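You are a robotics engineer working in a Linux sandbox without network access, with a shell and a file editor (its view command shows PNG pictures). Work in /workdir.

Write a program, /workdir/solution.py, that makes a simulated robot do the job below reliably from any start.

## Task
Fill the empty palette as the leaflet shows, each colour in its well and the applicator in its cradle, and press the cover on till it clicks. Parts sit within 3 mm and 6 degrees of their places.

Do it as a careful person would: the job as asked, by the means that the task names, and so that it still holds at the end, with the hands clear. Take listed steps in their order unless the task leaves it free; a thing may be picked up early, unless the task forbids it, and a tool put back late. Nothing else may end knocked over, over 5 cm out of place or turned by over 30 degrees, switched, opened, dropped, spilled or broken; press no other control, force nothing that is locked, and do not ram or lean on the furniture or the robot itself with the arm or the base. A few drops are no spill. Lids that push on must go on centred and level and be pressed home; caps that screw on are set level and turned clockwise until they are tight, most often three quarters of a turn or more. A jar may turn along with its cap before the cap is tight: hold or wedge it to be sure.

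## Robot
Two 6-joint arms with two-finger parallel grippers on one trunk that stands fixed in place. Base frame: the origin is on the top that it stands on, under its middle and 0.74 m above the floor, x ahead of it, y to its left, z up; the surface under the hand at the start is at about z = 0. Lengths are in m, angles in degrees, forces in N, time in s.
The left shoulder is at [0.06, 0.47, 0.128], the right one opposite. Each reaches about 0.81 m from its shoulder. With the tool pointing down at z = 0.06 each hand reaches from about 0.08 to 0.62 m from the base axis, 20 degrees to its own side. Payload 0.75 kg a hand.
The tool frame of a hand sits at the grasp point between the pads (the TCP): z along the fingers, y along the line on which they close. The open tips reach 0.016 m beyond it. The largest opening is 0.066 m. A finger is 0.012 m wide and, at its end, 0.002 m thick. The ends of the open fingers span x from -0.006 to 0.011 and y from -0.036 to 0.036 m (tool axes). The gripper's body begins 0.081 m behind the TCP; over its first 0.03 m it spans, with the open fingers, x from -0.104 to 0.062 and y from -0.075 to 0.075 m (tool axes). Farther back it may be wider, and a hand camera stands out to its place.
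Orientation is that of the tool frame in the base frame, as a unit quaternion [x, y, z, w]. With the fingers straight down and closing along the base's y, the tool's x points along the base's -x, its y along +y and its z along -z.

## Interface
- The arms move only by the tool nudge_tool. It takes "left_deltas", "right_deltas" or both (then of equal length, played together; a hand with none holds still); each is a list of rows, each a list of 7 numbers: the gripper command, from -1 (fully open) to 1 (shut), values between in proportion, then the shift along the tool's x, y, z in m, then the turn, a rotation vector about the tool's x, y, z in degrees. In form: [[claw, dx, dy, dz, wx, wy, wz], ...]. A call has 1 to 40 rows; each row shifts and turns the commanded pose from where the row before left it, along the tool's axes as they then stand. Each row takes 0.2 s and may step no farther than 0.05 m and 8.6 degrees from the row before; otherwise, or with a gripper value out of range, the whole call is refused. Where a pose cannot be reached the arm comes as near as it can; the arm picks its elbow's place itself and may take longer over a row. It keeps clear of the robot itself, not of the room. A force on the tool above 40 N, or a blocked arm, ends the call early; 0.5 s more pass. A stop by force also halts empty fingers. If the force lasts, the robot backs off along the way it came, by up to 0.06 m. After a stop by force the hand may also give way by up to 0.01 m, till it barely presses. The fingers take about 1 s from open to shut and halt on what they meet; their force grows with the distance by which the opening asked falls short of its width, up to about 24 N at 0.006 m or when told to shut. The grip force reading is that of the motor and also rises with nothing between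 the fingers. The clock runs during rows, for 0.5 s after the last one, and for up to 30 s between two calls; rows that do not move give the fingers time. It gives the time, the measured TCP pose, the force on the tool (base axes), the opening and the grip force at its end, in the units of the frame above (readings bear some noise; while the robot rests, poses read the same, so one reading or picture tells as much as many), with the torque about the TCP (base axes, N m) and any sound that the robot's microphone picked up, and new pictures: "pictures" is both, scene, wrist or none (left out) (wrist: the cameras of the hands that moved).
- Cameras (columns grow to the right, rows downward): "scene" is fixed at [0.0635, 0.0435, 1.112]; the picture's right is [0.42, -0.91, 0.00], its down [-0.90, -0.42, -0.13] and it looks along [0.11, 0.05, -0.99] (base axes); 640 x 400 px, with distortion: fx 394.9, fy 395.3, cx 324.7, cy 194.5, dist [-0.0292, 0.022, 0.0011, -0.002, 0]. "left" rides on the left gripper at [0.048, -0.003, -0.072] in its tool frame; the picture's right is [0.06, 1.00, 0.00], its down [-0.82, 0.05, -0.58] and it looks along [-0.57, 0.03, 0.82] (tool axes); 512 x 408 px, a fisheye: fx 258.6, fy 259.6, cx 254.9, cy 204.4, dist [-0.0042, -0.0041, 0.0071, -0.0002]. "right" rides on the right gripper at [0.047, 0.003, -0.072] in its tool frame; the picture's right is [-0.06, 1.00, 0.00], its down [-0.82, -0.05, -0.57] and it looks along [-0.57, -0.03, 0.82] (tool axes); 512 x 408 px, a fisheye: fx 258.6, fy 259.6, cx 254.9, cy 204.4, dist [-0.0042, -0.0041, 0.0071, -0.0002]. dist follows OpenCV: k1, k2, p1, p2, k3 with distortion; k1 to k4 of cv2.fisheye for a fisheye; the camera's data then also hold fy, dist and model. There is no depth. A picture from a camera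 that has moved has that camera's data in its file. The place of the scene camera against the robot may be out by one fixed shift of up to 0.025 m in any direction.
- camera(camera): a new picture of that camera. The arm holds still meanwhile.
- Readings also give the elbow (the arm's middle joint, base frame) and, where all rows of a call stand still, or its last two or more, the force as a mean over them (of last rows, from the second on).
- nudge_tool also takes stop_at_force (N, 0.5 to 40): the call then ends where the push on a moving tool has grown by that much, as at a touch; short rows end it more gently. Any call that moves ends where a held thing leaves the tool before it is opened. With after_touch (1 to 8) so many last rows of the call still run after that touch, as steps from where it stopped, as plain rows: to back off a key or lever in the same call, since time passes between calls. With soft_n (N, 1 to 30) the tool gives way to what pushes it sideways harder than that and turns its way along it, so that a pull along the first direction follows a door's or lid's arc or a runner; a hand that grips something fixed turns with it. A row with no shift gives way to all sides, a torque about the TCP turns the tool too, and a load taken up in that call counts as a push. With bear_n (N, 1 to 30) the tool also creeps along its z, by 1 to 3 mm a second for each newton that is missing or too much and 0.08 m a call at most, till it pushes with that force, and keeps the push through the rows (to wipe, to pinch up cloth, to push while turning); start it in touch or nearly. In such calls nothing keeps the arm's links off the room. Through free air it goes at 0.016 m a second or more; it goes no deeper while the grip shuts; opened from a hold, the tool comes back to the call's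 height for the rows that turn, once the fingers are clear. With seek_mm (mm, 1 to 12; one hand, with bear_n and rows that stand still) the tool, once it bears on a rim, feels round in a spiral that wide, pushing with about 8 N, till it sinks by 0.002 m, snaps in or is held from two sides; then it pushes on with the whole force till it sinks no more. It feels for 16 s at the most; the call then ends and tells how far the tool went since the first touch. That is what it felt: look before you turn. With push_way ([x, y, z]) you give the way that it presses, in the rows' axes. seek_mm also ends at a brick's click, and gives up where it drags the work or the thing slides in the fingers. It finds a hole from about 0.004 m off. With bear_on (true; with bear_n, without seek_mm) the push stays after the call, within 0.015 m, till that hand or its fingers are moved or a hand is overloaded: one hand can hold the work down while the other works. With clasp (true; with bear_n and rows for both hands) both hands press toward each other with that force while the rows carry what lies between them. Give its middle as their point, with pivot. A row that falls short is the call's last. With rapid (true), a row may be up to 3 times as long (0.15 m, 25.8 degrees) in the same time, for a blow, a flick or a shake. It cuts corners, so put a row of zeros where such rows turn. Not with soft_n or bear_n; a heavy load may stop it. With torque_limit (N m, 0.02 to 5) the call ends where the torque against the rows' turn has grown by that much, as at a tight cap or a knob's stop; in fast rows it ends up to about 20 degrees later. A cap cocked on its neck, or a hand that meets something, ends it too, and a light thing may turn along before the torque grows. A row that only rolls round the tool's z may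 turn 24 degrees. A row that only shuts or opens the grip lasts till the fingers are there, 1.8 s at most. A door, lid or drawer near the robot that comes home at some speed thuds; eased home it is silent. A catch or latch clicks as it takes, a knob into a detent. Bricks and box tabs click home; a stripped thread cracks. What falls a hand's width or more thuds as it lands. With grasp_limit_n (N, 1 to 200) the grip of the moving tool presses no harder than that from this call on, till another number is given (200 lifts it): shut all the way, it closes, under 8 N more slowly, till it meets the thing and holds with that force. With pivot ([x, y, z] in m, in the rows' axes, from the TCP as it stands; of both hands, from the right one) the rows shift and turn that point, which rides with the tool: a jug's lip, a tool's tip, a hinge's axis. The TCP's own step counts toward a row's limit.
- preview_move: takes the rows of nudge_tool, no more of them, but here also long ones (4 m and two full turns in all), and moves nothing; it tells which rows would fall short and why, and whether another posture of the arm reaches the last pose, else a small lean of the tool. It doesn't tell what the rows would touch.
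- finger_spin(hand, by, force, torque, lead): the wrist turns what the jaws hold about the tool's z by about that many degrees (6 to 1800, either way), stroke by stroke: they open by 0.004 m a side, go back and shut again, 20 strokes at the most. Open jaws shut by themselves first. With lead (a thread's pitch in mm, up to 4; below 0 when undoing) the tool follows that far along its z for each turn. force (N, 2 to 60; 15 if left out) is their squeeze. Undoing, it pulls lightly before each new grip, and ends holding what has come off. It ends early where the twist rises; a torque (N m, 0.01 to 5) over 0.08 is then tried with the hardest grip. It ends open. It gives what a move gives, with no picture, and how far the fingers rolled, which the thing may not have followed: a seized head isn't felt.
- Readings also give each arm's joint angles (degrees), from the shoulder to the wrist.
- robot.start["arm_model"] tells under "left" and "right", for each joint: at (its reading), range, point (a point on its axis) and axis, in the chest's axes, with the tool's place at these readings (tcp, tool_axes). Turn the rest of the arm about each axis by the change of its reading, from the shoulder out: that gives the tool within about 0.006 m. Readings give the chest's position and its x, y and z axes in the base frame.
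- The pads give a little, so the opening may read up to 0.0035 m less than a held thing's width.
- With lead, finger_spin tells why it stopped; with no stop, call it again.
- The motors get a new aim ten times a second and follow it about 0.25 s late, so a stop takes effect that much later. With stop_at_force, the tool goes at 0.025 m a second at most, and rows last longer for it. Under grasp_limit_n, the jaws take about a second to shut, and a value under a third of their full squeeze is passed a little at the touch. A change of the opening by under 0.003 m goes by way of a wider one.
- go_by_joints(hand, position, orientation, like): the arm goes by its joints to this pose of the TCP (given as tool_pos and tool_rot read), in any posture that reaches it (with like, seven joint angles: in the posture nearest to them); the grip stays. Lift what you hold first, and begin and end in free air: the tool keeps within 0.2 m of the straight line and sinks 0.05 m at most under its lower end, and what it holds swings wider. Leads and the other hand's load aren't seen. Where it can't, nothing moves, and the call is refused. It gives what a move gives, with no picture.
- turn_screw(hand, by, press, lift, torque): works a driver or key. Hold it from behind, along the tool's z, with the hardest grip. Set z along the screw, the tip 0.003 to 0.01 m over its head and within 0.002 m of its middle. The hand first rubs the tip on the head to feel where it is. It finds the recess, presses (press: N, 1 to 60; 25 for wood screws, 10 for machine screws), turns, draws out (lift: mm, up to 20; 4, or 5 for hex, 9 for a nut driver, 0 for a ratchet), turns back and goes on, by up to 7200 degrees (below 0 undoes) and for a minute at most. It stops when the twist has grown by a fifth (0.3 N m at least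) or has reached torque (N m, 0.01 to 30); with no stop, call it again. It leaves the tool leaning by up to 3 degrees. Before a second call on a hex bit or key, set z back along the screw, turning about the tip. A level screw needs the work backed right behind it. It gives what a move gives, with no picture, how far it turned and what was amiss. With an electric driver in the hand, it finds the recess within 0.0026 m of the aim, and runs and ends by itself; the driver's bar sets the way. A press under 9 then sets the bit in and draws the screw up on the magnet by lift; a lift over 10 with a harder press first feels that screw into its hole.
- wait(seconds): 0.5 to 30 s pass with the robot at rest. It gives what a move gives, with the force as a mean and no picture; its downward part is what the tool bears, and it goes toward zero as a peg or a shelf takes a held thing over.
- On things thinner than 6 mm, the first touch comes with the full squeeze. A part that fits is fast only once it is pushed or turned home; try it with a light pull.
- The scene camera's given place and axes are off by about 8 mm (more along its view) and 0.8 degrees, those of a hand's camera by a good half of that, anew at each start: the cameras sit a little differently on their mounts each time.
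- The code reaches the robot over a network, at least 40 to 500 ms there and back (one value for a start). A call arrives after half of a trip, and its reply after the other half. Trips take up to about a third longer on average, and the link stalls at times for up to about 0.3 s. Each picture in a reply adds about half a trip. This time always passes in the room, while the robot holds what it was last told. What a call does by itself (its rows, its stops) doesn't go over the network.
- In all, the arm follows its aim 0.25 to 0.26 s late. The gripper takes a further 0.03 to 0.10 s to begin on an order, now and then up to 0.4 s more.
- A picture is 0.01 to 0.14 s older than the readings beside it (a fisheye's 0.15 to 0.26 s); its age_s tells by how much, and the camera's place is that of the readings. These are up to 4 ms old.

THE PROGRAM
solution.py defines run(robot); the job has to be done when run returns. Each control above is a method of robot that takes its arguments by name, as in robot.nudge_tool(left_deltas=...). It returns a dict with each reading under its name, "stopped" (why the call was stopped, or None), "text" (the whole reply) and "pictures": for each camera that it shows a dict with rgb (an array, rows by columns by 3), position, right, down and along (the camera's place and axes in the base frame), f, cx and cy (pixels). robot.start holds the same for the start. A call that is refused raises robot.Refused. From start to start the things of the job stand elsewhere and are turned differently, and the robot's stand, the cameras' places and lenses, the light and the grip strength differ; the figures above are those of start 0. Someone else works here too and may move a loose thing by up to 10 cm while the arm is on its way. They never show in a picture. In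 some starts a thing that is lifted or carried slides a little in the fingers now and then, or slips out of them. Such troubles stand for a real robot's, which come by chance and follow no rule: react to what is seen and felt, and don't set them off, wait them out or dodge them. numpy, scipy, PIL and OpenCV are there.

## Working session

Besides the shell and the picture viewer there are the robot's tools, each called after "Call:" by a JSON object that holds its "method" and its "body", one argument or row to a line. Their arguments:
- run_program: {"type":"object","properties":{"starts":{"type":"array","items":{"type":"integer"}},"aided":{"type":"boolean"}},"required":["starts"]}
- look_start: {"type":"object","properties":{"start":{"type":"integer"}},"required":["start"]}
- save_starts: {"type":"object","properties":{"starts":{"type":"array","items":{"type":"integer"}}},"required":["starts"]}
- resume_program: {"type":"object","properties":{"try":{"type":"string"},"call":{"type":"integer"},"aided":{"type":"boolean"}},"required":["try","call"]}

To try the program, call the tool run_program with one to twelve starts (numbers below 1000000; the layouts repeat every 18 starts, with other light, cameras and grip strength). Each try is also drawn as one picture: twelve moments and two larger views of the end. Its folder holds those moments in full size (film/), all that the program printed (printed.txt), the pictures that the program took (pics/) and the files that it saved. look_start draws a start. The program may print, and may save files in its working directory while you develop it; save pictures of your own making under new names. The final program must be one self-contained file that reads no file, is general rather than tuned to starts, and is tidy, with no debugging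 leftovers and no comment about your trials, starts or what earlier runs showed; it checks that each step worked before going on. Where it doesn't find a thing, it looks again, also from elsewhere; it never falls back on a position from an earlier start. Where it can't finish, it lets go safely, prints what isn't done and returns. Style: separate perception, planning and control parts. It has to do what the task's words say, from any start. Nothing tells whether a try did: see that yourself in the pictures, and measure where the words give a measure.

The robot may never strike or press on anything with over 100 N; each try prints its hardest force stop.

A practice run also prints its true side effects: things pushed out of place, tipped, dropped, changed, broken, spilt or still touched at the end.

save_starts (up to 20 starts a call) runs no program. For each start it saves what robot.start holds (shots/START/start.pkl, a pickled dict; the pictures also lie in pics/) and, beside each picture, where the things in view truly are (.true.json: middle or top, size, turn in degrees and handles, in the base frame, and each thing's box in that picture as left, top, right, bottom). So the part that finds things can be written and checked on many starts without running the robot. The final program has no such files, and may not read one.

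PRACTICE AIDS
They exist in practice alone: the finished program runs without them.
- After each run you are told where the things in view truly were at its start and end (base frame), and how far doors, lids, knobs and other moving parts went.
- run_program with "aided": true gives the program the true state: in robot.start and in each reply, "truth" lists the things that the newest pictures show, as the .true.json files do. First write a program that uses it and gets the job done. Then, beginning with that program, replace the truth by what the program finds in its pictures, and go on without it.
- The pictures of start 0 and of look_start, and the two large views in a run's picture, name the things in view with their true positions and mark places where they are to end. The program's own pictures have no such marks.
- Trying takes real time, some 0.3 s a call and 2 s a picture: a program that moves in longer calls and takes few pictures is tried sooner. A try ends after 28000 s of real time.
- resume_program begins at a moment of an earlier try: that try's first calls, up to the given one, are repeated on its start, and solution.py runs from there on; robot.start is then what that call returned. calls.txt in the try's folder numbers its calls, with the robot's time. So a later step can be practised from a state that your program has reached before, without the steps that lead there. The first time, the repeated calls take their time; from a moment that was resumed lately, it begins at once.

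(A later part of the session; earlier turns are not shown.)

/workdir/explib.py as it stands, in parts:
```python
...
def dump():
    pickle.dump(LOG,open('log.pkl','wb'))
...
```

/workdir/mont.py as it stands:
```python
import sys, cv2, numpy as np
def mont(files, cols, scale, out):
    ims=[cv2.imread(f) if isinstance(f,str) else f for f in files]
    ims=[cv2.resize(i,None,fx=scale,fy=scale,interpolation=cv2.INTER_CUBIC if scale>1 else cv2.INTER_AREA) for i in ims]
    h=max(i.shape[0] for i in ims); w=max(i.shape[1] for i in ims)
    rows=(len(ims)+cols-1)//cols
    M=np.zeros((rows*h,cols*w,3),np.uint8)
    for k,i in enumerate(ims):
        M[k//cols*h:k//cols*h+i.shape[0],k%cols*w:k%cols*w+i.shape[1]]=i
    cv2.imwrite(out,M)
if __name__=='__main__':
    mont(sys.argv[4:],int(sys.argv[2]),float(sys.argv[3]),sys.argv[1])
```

View /workdir/v/a.png

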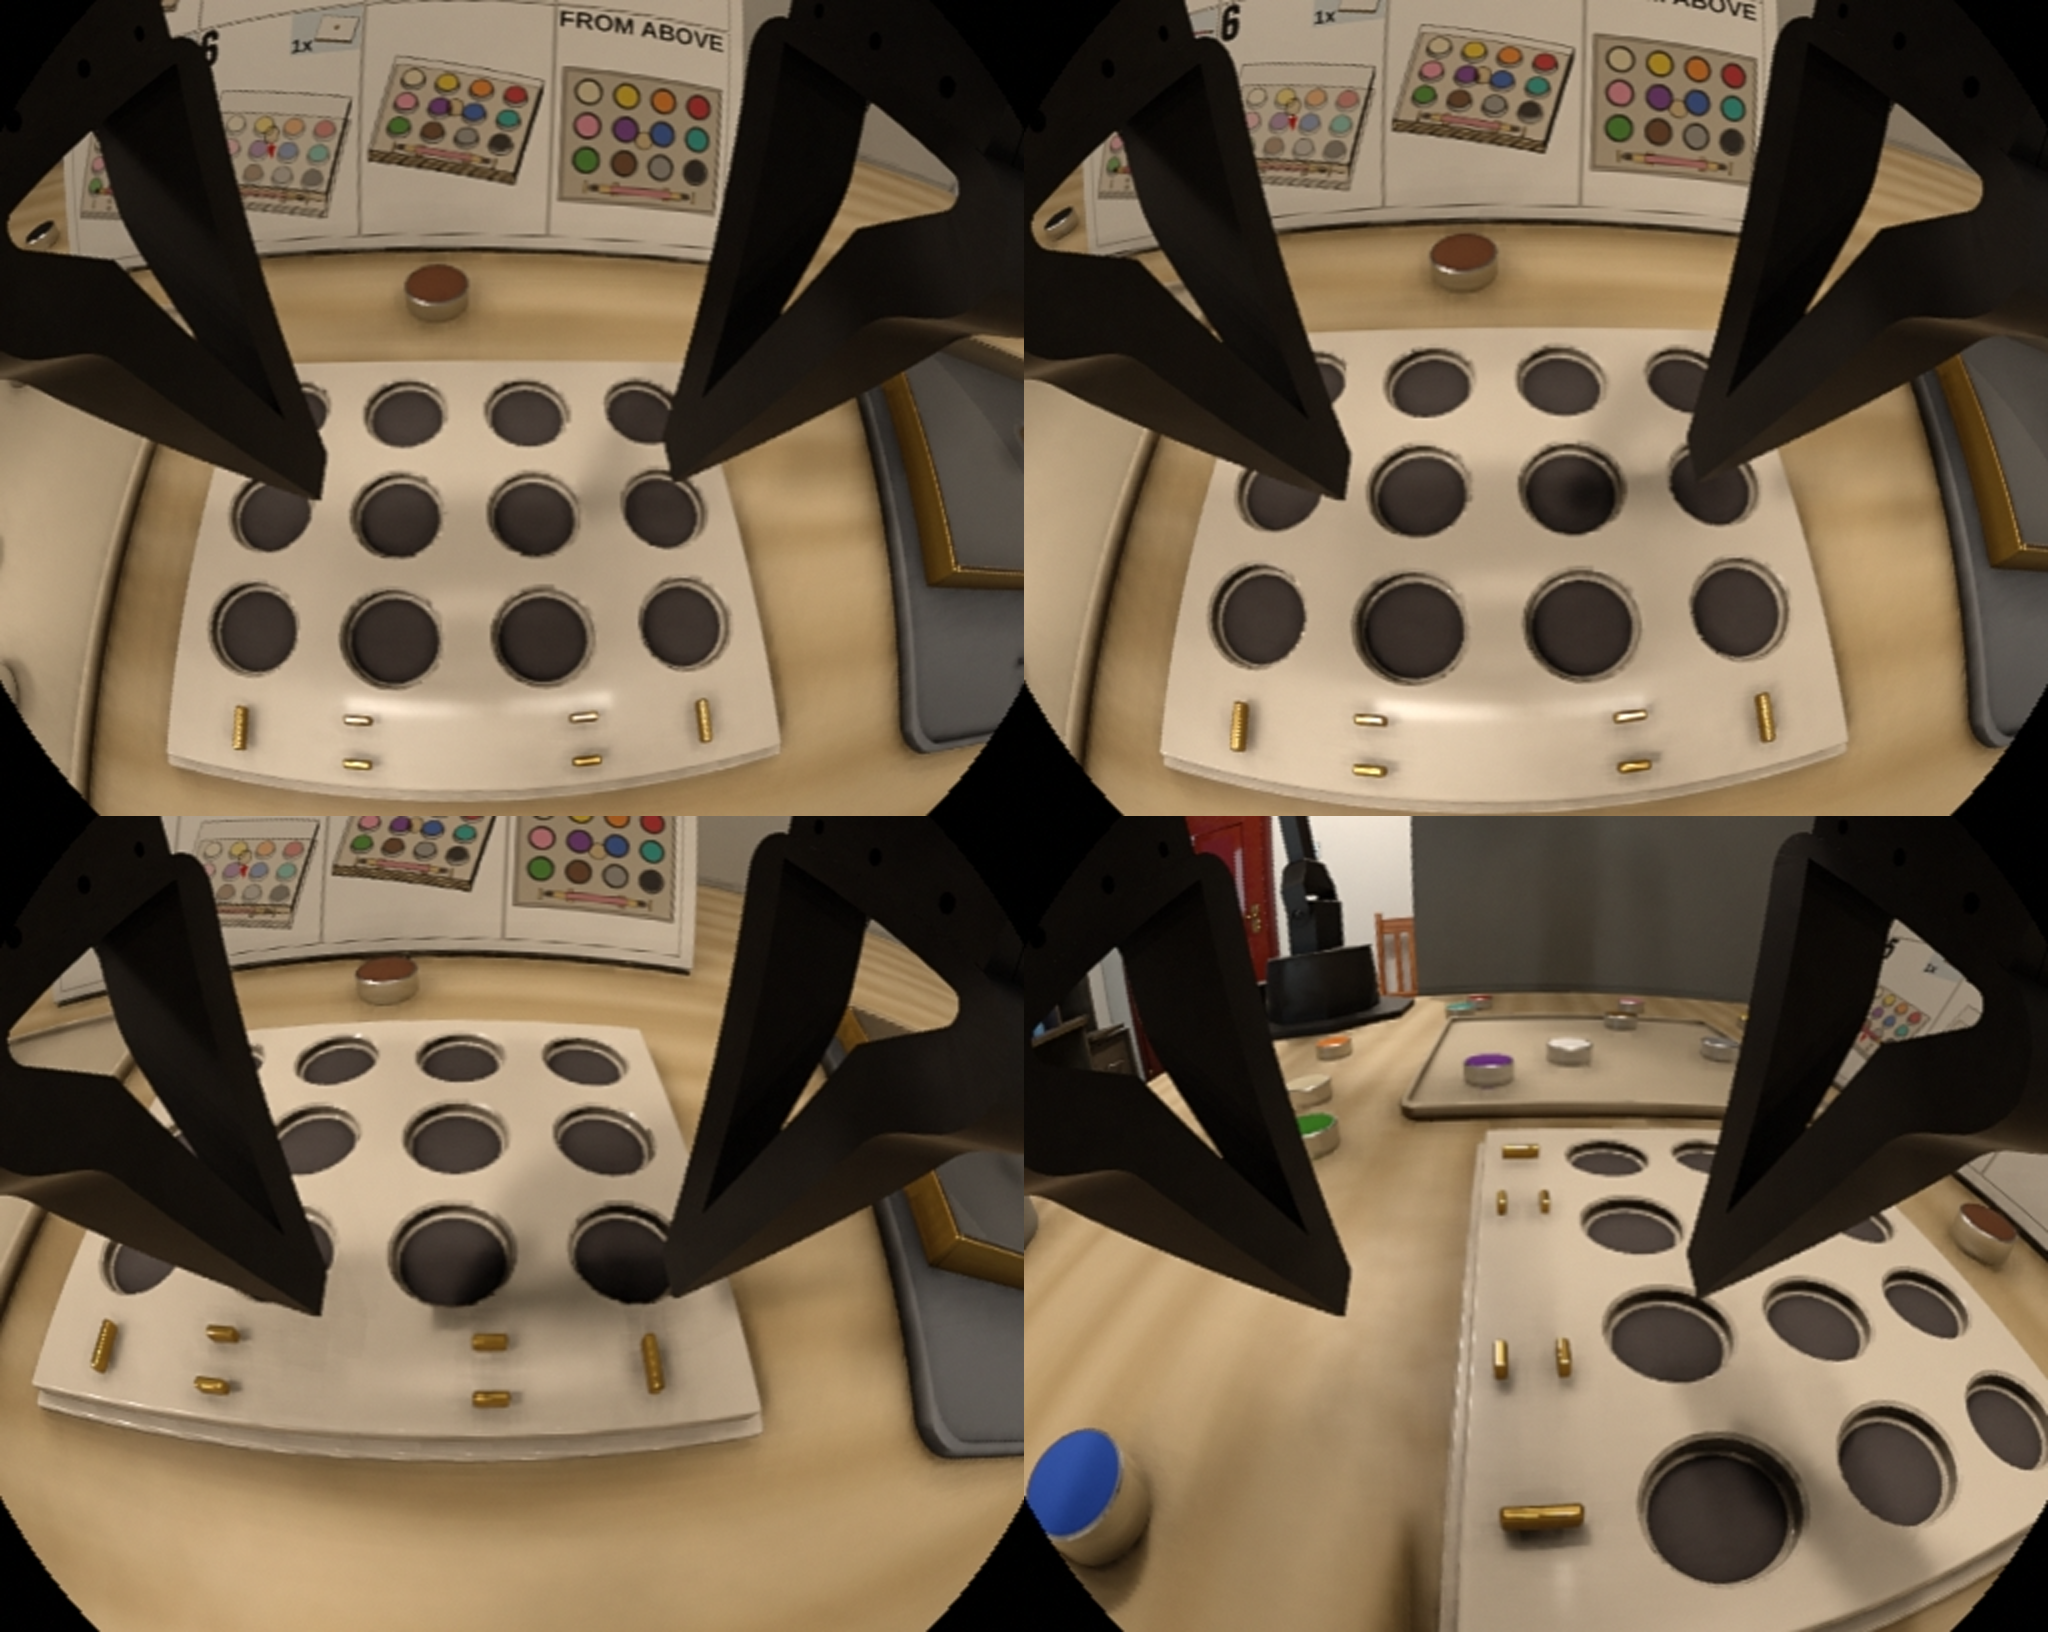

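View /workdir/v/b.png

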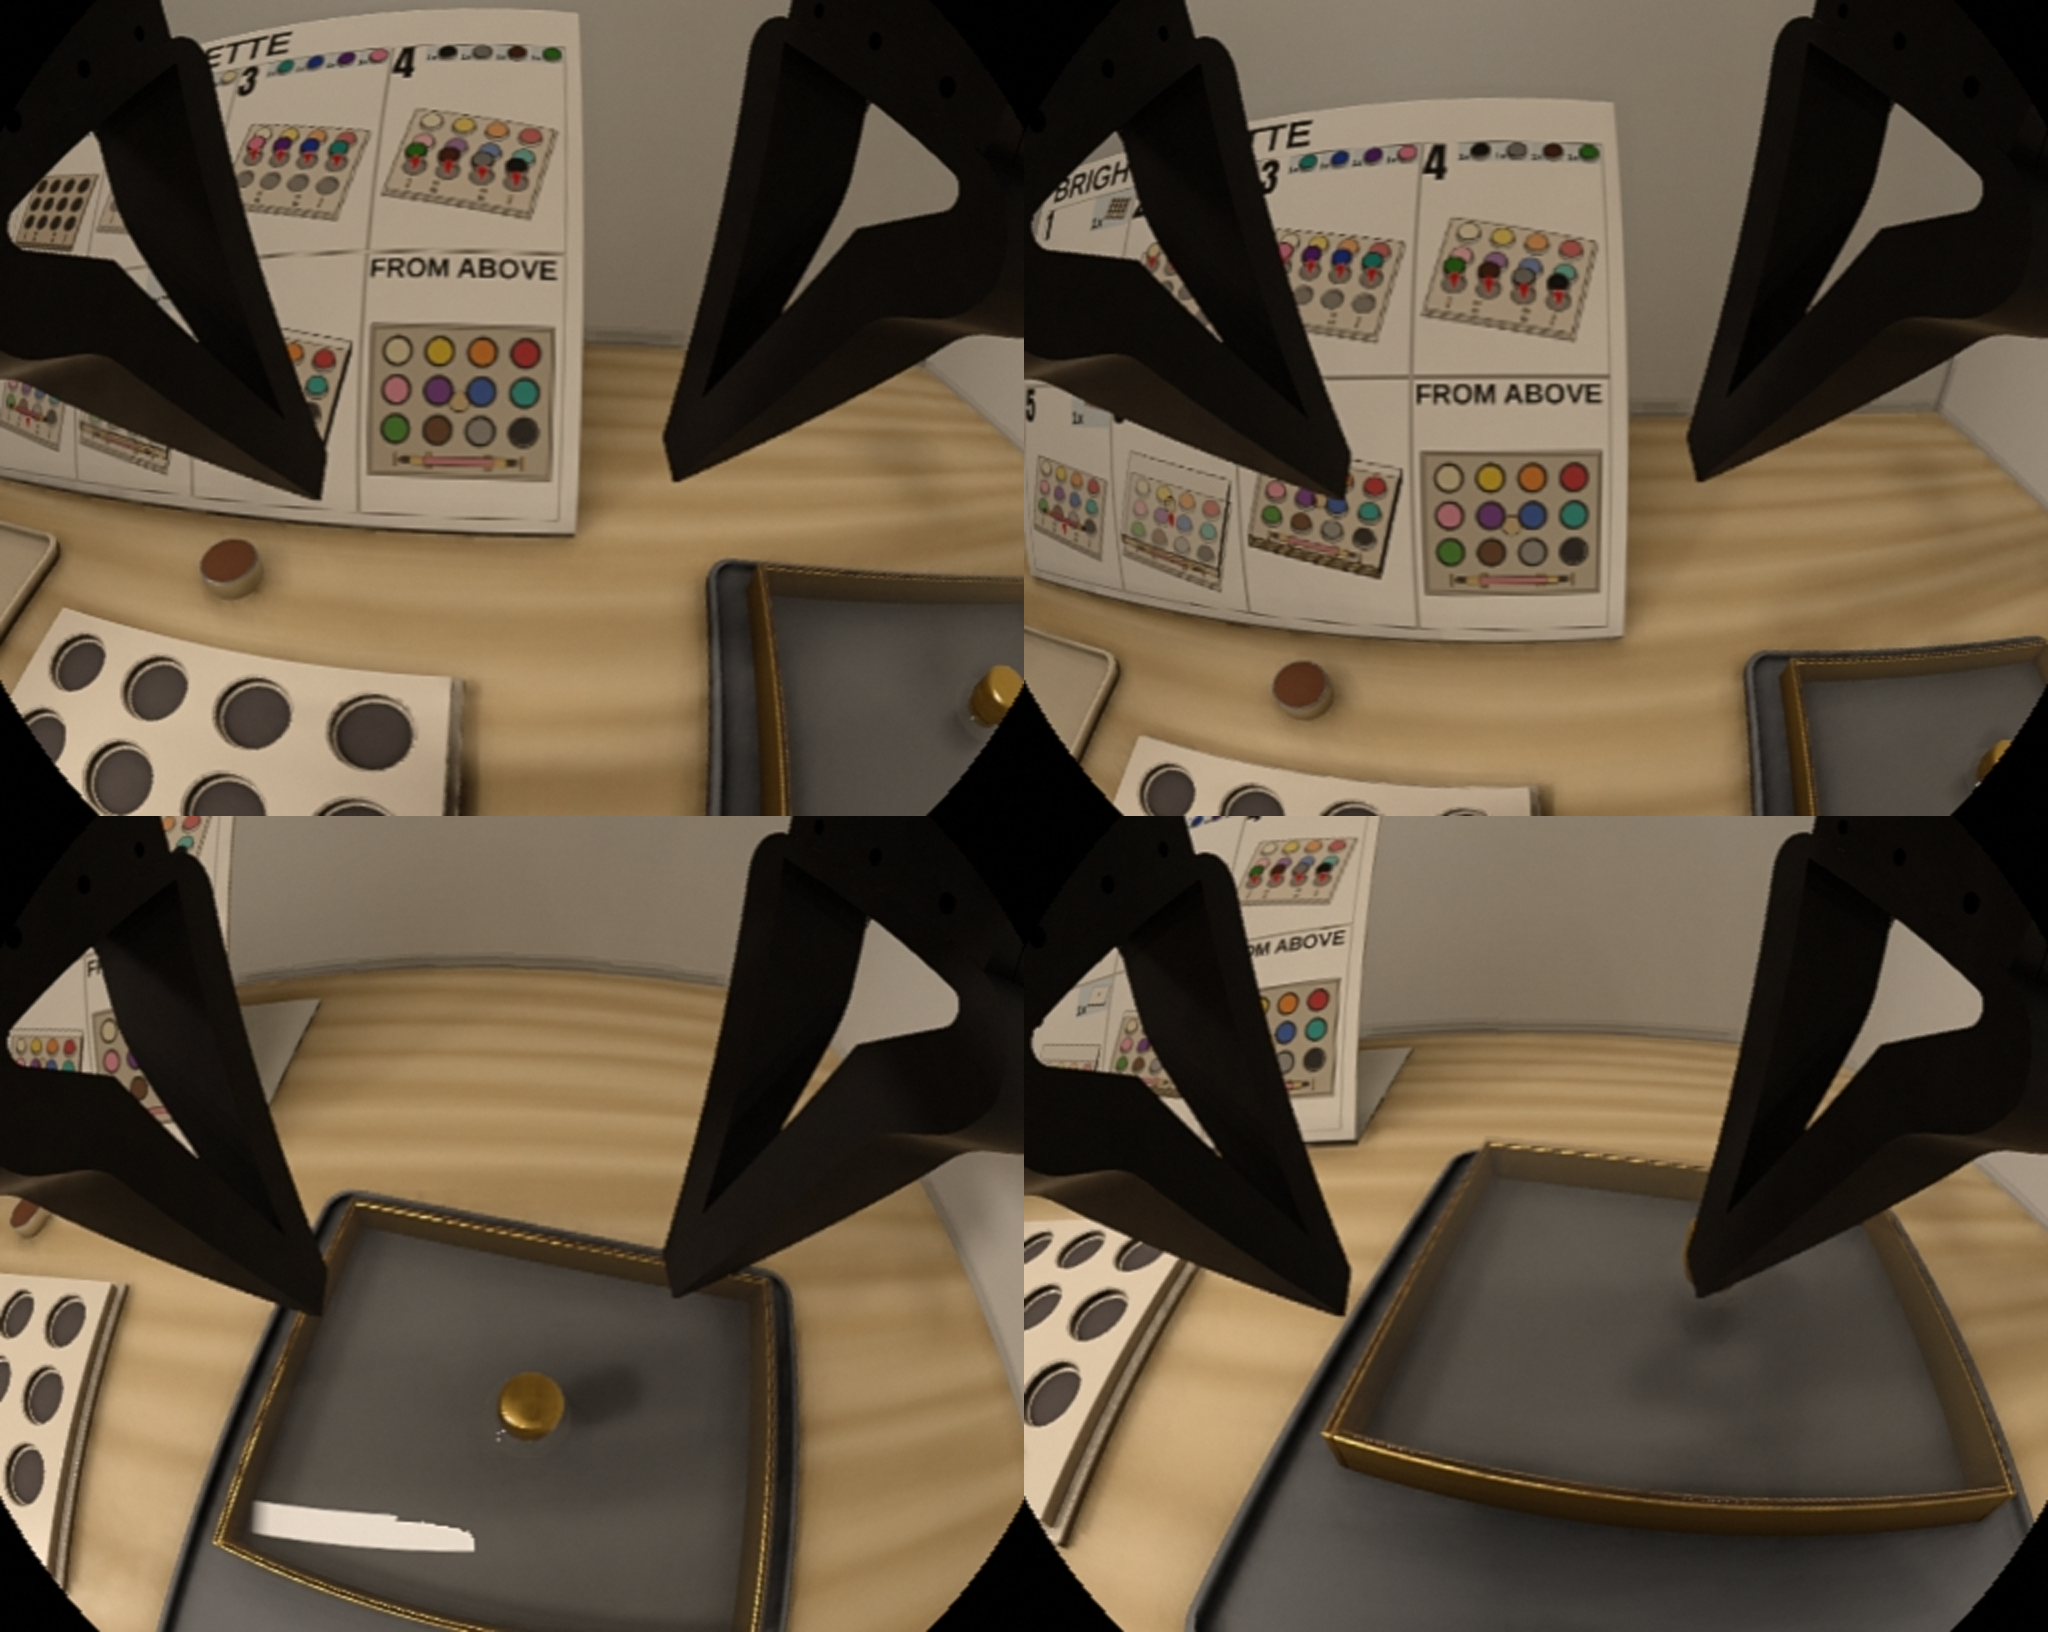

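View /workdir/v/c.png

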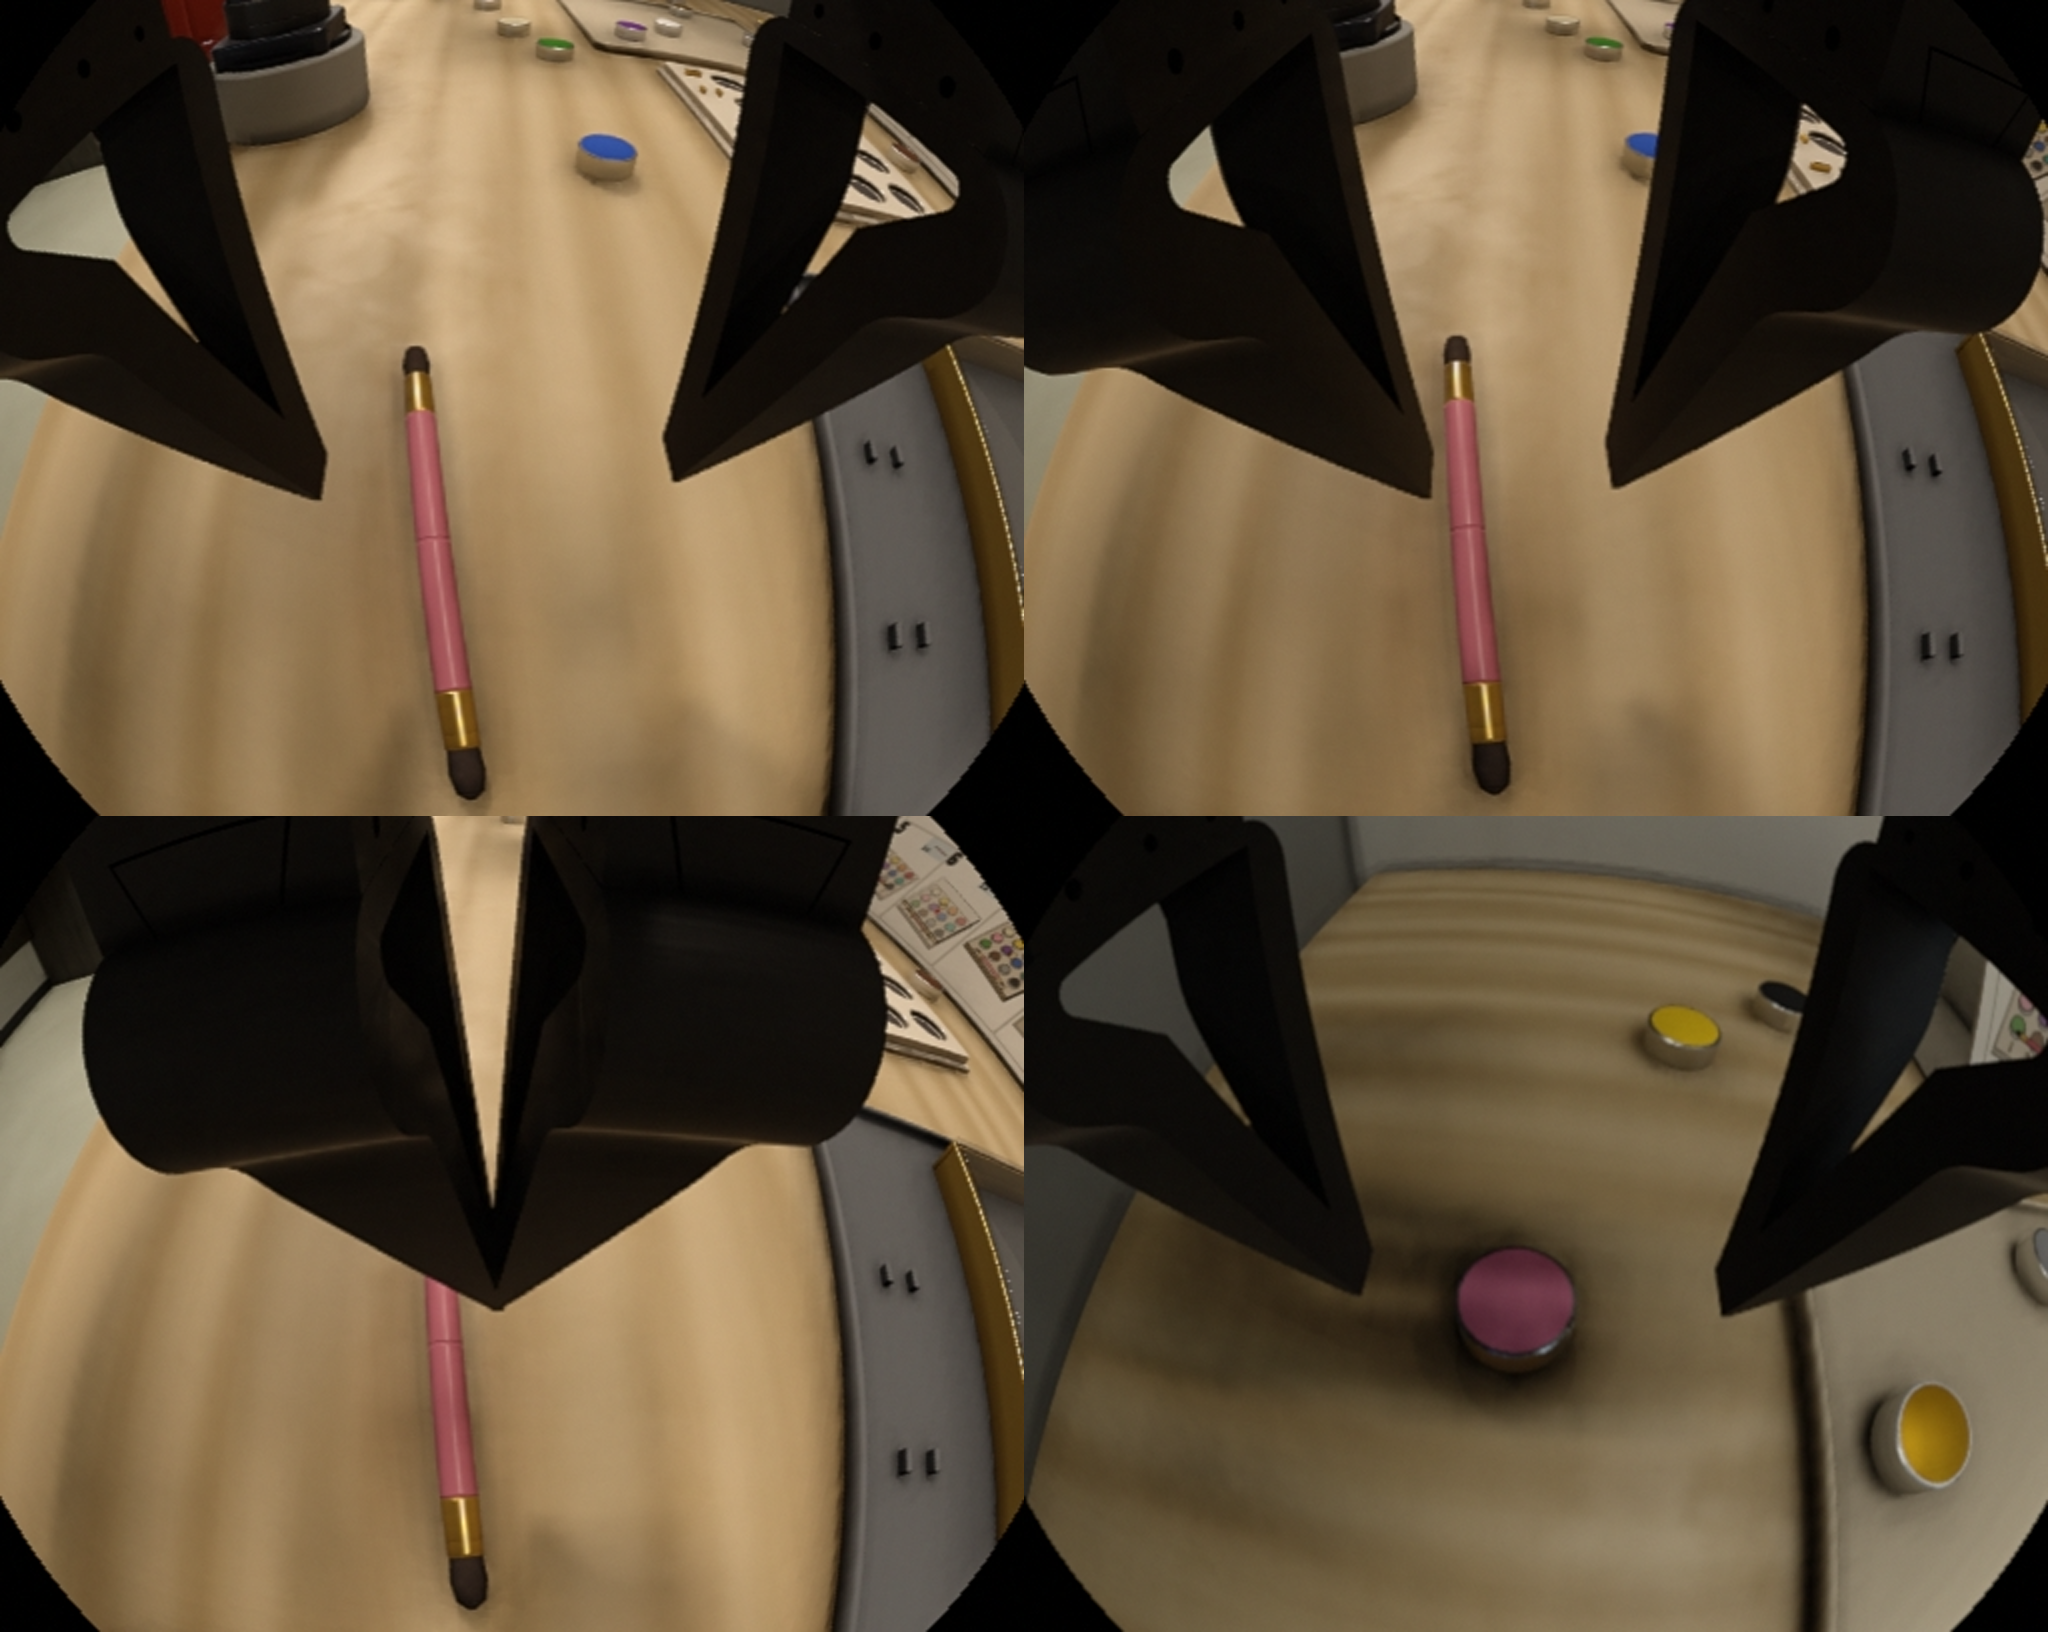

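```bash
cd /workdir; cat > geo.py <<'E'
import numpy as np, cv2, pickle, json
from scipy.spatial.transform import Rotation as Rot
from scipy.optimize import least_squares
np.set_printoptions(precision=4, suppress=True, linewidth=200)
def camT(p):
    T=np.eye(4);R=np.array([p['right'],p['down'],p['along']],float).T
    u,_,v=np.linalg.svd(R);T[:3,:3]=u@v;T[:3,3]=p['position'];return T
def proj(p,X):
    X=np.asarray(X,float);x,y,z=X[...,0],X[...,1],X[...,2];k=p['dist']
    r=np.hypot(x,y)+1e-12;t=np.arctan2(r,z);t2=t*t
    d=t*(1+t2*(k[0]+t2*(k[1]+t2*(k[2]+t2*k[3]))))/r
    return np.stack([p['f']*x*d+p['cx'],p['fy']*y*d+p['cy']],-1)
def rays(p,uv):
    uv=np.asarray(uv,float);x=(uv[...,0]-p['cx'])/p['f'];y=(uv[...,1]-p['cy'])/p['fy'];k=p['dist']
    d=np.hypot(x,y)+1e-12;t=d.copy()
    for _ in range(6):
        t2=t*t;t=d/(1+t2*(k[0]+t2*(k[1]+t2*(k[2]+t2*k[3]))))
    s=np.sin(t)/d
    return np.stack([x*s,y*s,np.cos(t)],-1)
def ap(T,X): return np.asarray(X)@T[:3,:3].T+T[:3,3]
def se3(v):
    T=np.eye(4);T[:3,:3]=Rot.from_rotvec(v[3:]).as_matrix();T[:3,3]=v[:3];return T
def planar(x,y,yaw,z=0): return se3([x,y,z,0,0,np.radians(yaw)])
def toolT(r,h):
    T=np.eye(4);T[:3,:3]=Rot.from_quat(r[h+'_tool_rot']).as_matrix();T[:3,3]=r[h+'_tool_pos'];return T
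inv=np.linalg.inv
def rectify(p,Tcam,z,xr,yr,res):
    xs=np.arange(xr[0],xr[1],res);ys=np.arange(yr[1],yr[0],-res)
    X,Y=np.meshgrid(xs,ys);P=np.stack([X,Y,np.full_like(X,z)],-1)
    uv=proj(p,ap(inv(Tcam),P)).astype(np.float32)
    return cv2.remap(p['rgb'],uv[...,0],uv[...,1],cv2.INTER_CUBIC)
E
cat > g1.py <<'E'
from geo import *
L=pickle.load(open('runs/003_start0/log.pkl','rb'))
V=[(e['tag'],e['r'],e['r']['pictures']['right']) for e in L if 'right' in e['r']['pictures']][:8]
Tp=planar(0.345,-0.018,-90)
out=[]
for tag,r,p in V:
    Tc=inv(Tp)@camT(p)
    print(tag,p['age_s'],(inv(toolT(r,'right'))@camT(p))[:3,3])
    g=cv2.cvtColor(p['rgb'],cv2.COLOR_RGB2GRAY)
    m=((g>35)&(g<95)).astype(np.uint8);m=cv2.morphologyEx(m,cv2.MORPH_OPEN,np.ones((7,7),np.uint8))
    n,lab,st,cen=cv2.connectedComponentsWithStats(m)
    pts=[]
    for i in range(1,n):
        if 200<st[i,4]<4000:
            d=rays(p,cen[i])@Tc[:3,:3].T;P=Tc[:3,3]+d*(0.006-Tc[2,3])/d[2]
            if abs(P[0])<0.11 and abs(P[1])<0.1: pts.append(P[:2]*1e3)
    print(np.round(sorted(pts,key=lambda q:(round(q[1]/46),q[0]))).astype(int).tolist())
E
python3 g1.py
```

```text
start 0.204 [ 0.048   0.0028 -0.0715]
[[-90, -36], [-41, -35], [6, -34], [53, -34], [-90, 8], [-42, 8], [6, 9], [52, 9], [-90, 51], [-42, 51], [5, 51], [51, 51]]
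a 0.195 [ 0.0479  0.0031 -0.0718]
[[-73, -46], [-29, -45], [17, -46], [60, -45], [-72, -4], [-28, -4], [16, -4], [59, -6], [-73, 34], [-29, 34], [15, 33], [58, 33]]
b 0.186 [ 0.0479  0.0029 -0.0715]
[[-83, -34], [-35, -34], [11, -35], [57, -36], [-83, 8], [-34, 8], [12, 7], [57, 4], [-35, 49], [11, 47], [55, 46]]
c 0.191 [ 0.0483  0.0031 -0.0715]
[[-82, -34], [-34, -34], [12, -35], [57, -37], [-83, 8], [-34, 8], [8, 10], [60, 1], [-34, 49], [12, 46], [54, 45]]
cradle 0.195 [ 0.048   0.0032 -0.0717]
[[-87, -41], [-45, -45], [15, -37], [25, -54], [63, -35], [-30, 7], [17, 3], [65, 0], [-31, 50], [18, 46], [65, 42]]
cradle2 0.188 [ 0.0476  0.0035 -0.0718]
[[66, -87], [-99, -29], [-44, -31], [10, -32], [60, -34], [60, -63], [95, -60], [-98, 18], [-43, 15], [9, 12], [65, 8], [-43, 60], [9, 56]]
cradle3 0.191 [ 0.0476  0.0032 -0.0718]
[[70, -93], [-50, -29], [7, -31], [58, -64], [62, -34], [7, 16], [60, 13], [8, 62], [60, 58]]
d 0.192 [ 0.0477  0.0033 -0.0717]
[[9, -32], [55, -36], [88, -31], [-97, 13], [-44, 11], [7, 9], [56, 7], [-95, 58], [-43, 55], [8, 53], [57, 50]]
```

```bash
cd /workdir; cat > g2.py <<'E'
from geo import *
from mont import mont
L=pickle.load(open('runs/003_start0/log.pkl','rb'))
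V=[(e['tag'],e['r'],e['r']['pictures']['right']) for e in L if 'right' in e['r']['pictures']][:8]
Tp=planar(0.345,-0.018,-90)
def wells(px,py,y0,z): return np.array([[(c-1.5)*px,y0+(1-r)*py,z] for r in range(3) for c in range(4)])
W=wells(0.046,0.042,0.012,0.008)
Ts=[]
for tag,r,p in V:
    Tc=inv(Tp)@camT(p)
    g=cv2.cvtColor(p['rgb'],cv2.COLOR_RGB2GRAY)
    m=((g>30)&(g<95)).astype(np.uint8);m=cv2.morphologyEx(m,cv2.MORPH_OPEN,np.ones((7,7),np.uint8))
    n,lab,st,cen=cv2.connectedComponentsWithStats(m)
    U=[];I=[]
    for i in range(1,n):
        if 200<st[i,4]<4000:
            d=rays(p,cen[i])@Tc[:3,:3].T;P=Tc[:3,3]+d*(0.006-Tc[2,3])/d[2]
            e=np.linalg.norm(W[:,:2]-P[:2]-[0.014,0.003],axis=1)
            if e.min()<0.02:U.append(cen[i]);I.append(e.argmin())
    U=np.array(U)
    s=least_squares(lambda v:(proj(p,ap(inv(Tc@se3(v)),W[I]))-U).ravel(),np.zeros(6),loss='cauchy',f_scale=1)
    T=Tc@se3(s.x);Ts.append(T)
    print(tag,len(I),np.round(np.abs(s.fun).mean(),2),np.round((Tp@T)[:3,3]*1e3-camT(p)[:3,3]*1e3,1),np.round(np.degrees(Rot.from_matrix((Tp@T)[:3,:3]@camT(p)[:3,:3].T).as_rotvec()),1))
pickle.dump(Ts,open('Ts.pkl','wb'))
ims=[]
for k in (2,4):
    im=rectify(V[k][2],Ts[k],0.011,(-0.11,0.11),(-0.095,0.095),0.00022)[...,::-1].copy()
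    for x in np.arange(-0.1,0.101,0.01):
        for y in np.arange(-0.09,0.091,0.01):
            cv2.circle(im,(int(round((x+0.11)/0.00022)),int(round((0.095-y)/0.00022))),1,(255,0,0),-1)
    ims.append(im)
mont(ims,2,1,'v/a.png')
mont([cv2.rotate(V[5][2]['rgb'][...,::-1].copy(),cv2.ROTATE_180)[170:408,100:400],cv2.rotate(V[6][2]['rgb'][...,::-1].copy(),cv2.ROTATE_180)[170:408,190:490]],2,3.3,'v/b.png')
E
python3 g2.py
```

```text
start 12 0.09 [-4.  -2.2 -7.2] [-3.1 -2.  -1. ]
a 12 0.29 [1.8 4.8 6.9] [-2.8 -3.5 -0.6]
b 11 1.42 [ 0.7  2.3 -1.3] [-4.7 -1.8 -0.2]
c 11 2.27 [2.  1.6 1.4] [-4.9 -1.3 -0. ]
cradle 9 1.57 [13.5 -0.9  1.9] [-2.9  0.9  0.8]
cradle2 10 0.65 [ 6.6 -2.  -4.9] [-3.1 -1.  -0.6]
cradle3 7 0.6 [ 5.1  0.3 -3.2] [-3.8 -0.3  0.3]
d 10 0.39 [ 5.1 -2.6 -1.8] [-3.3 -1.1  1.1]
```

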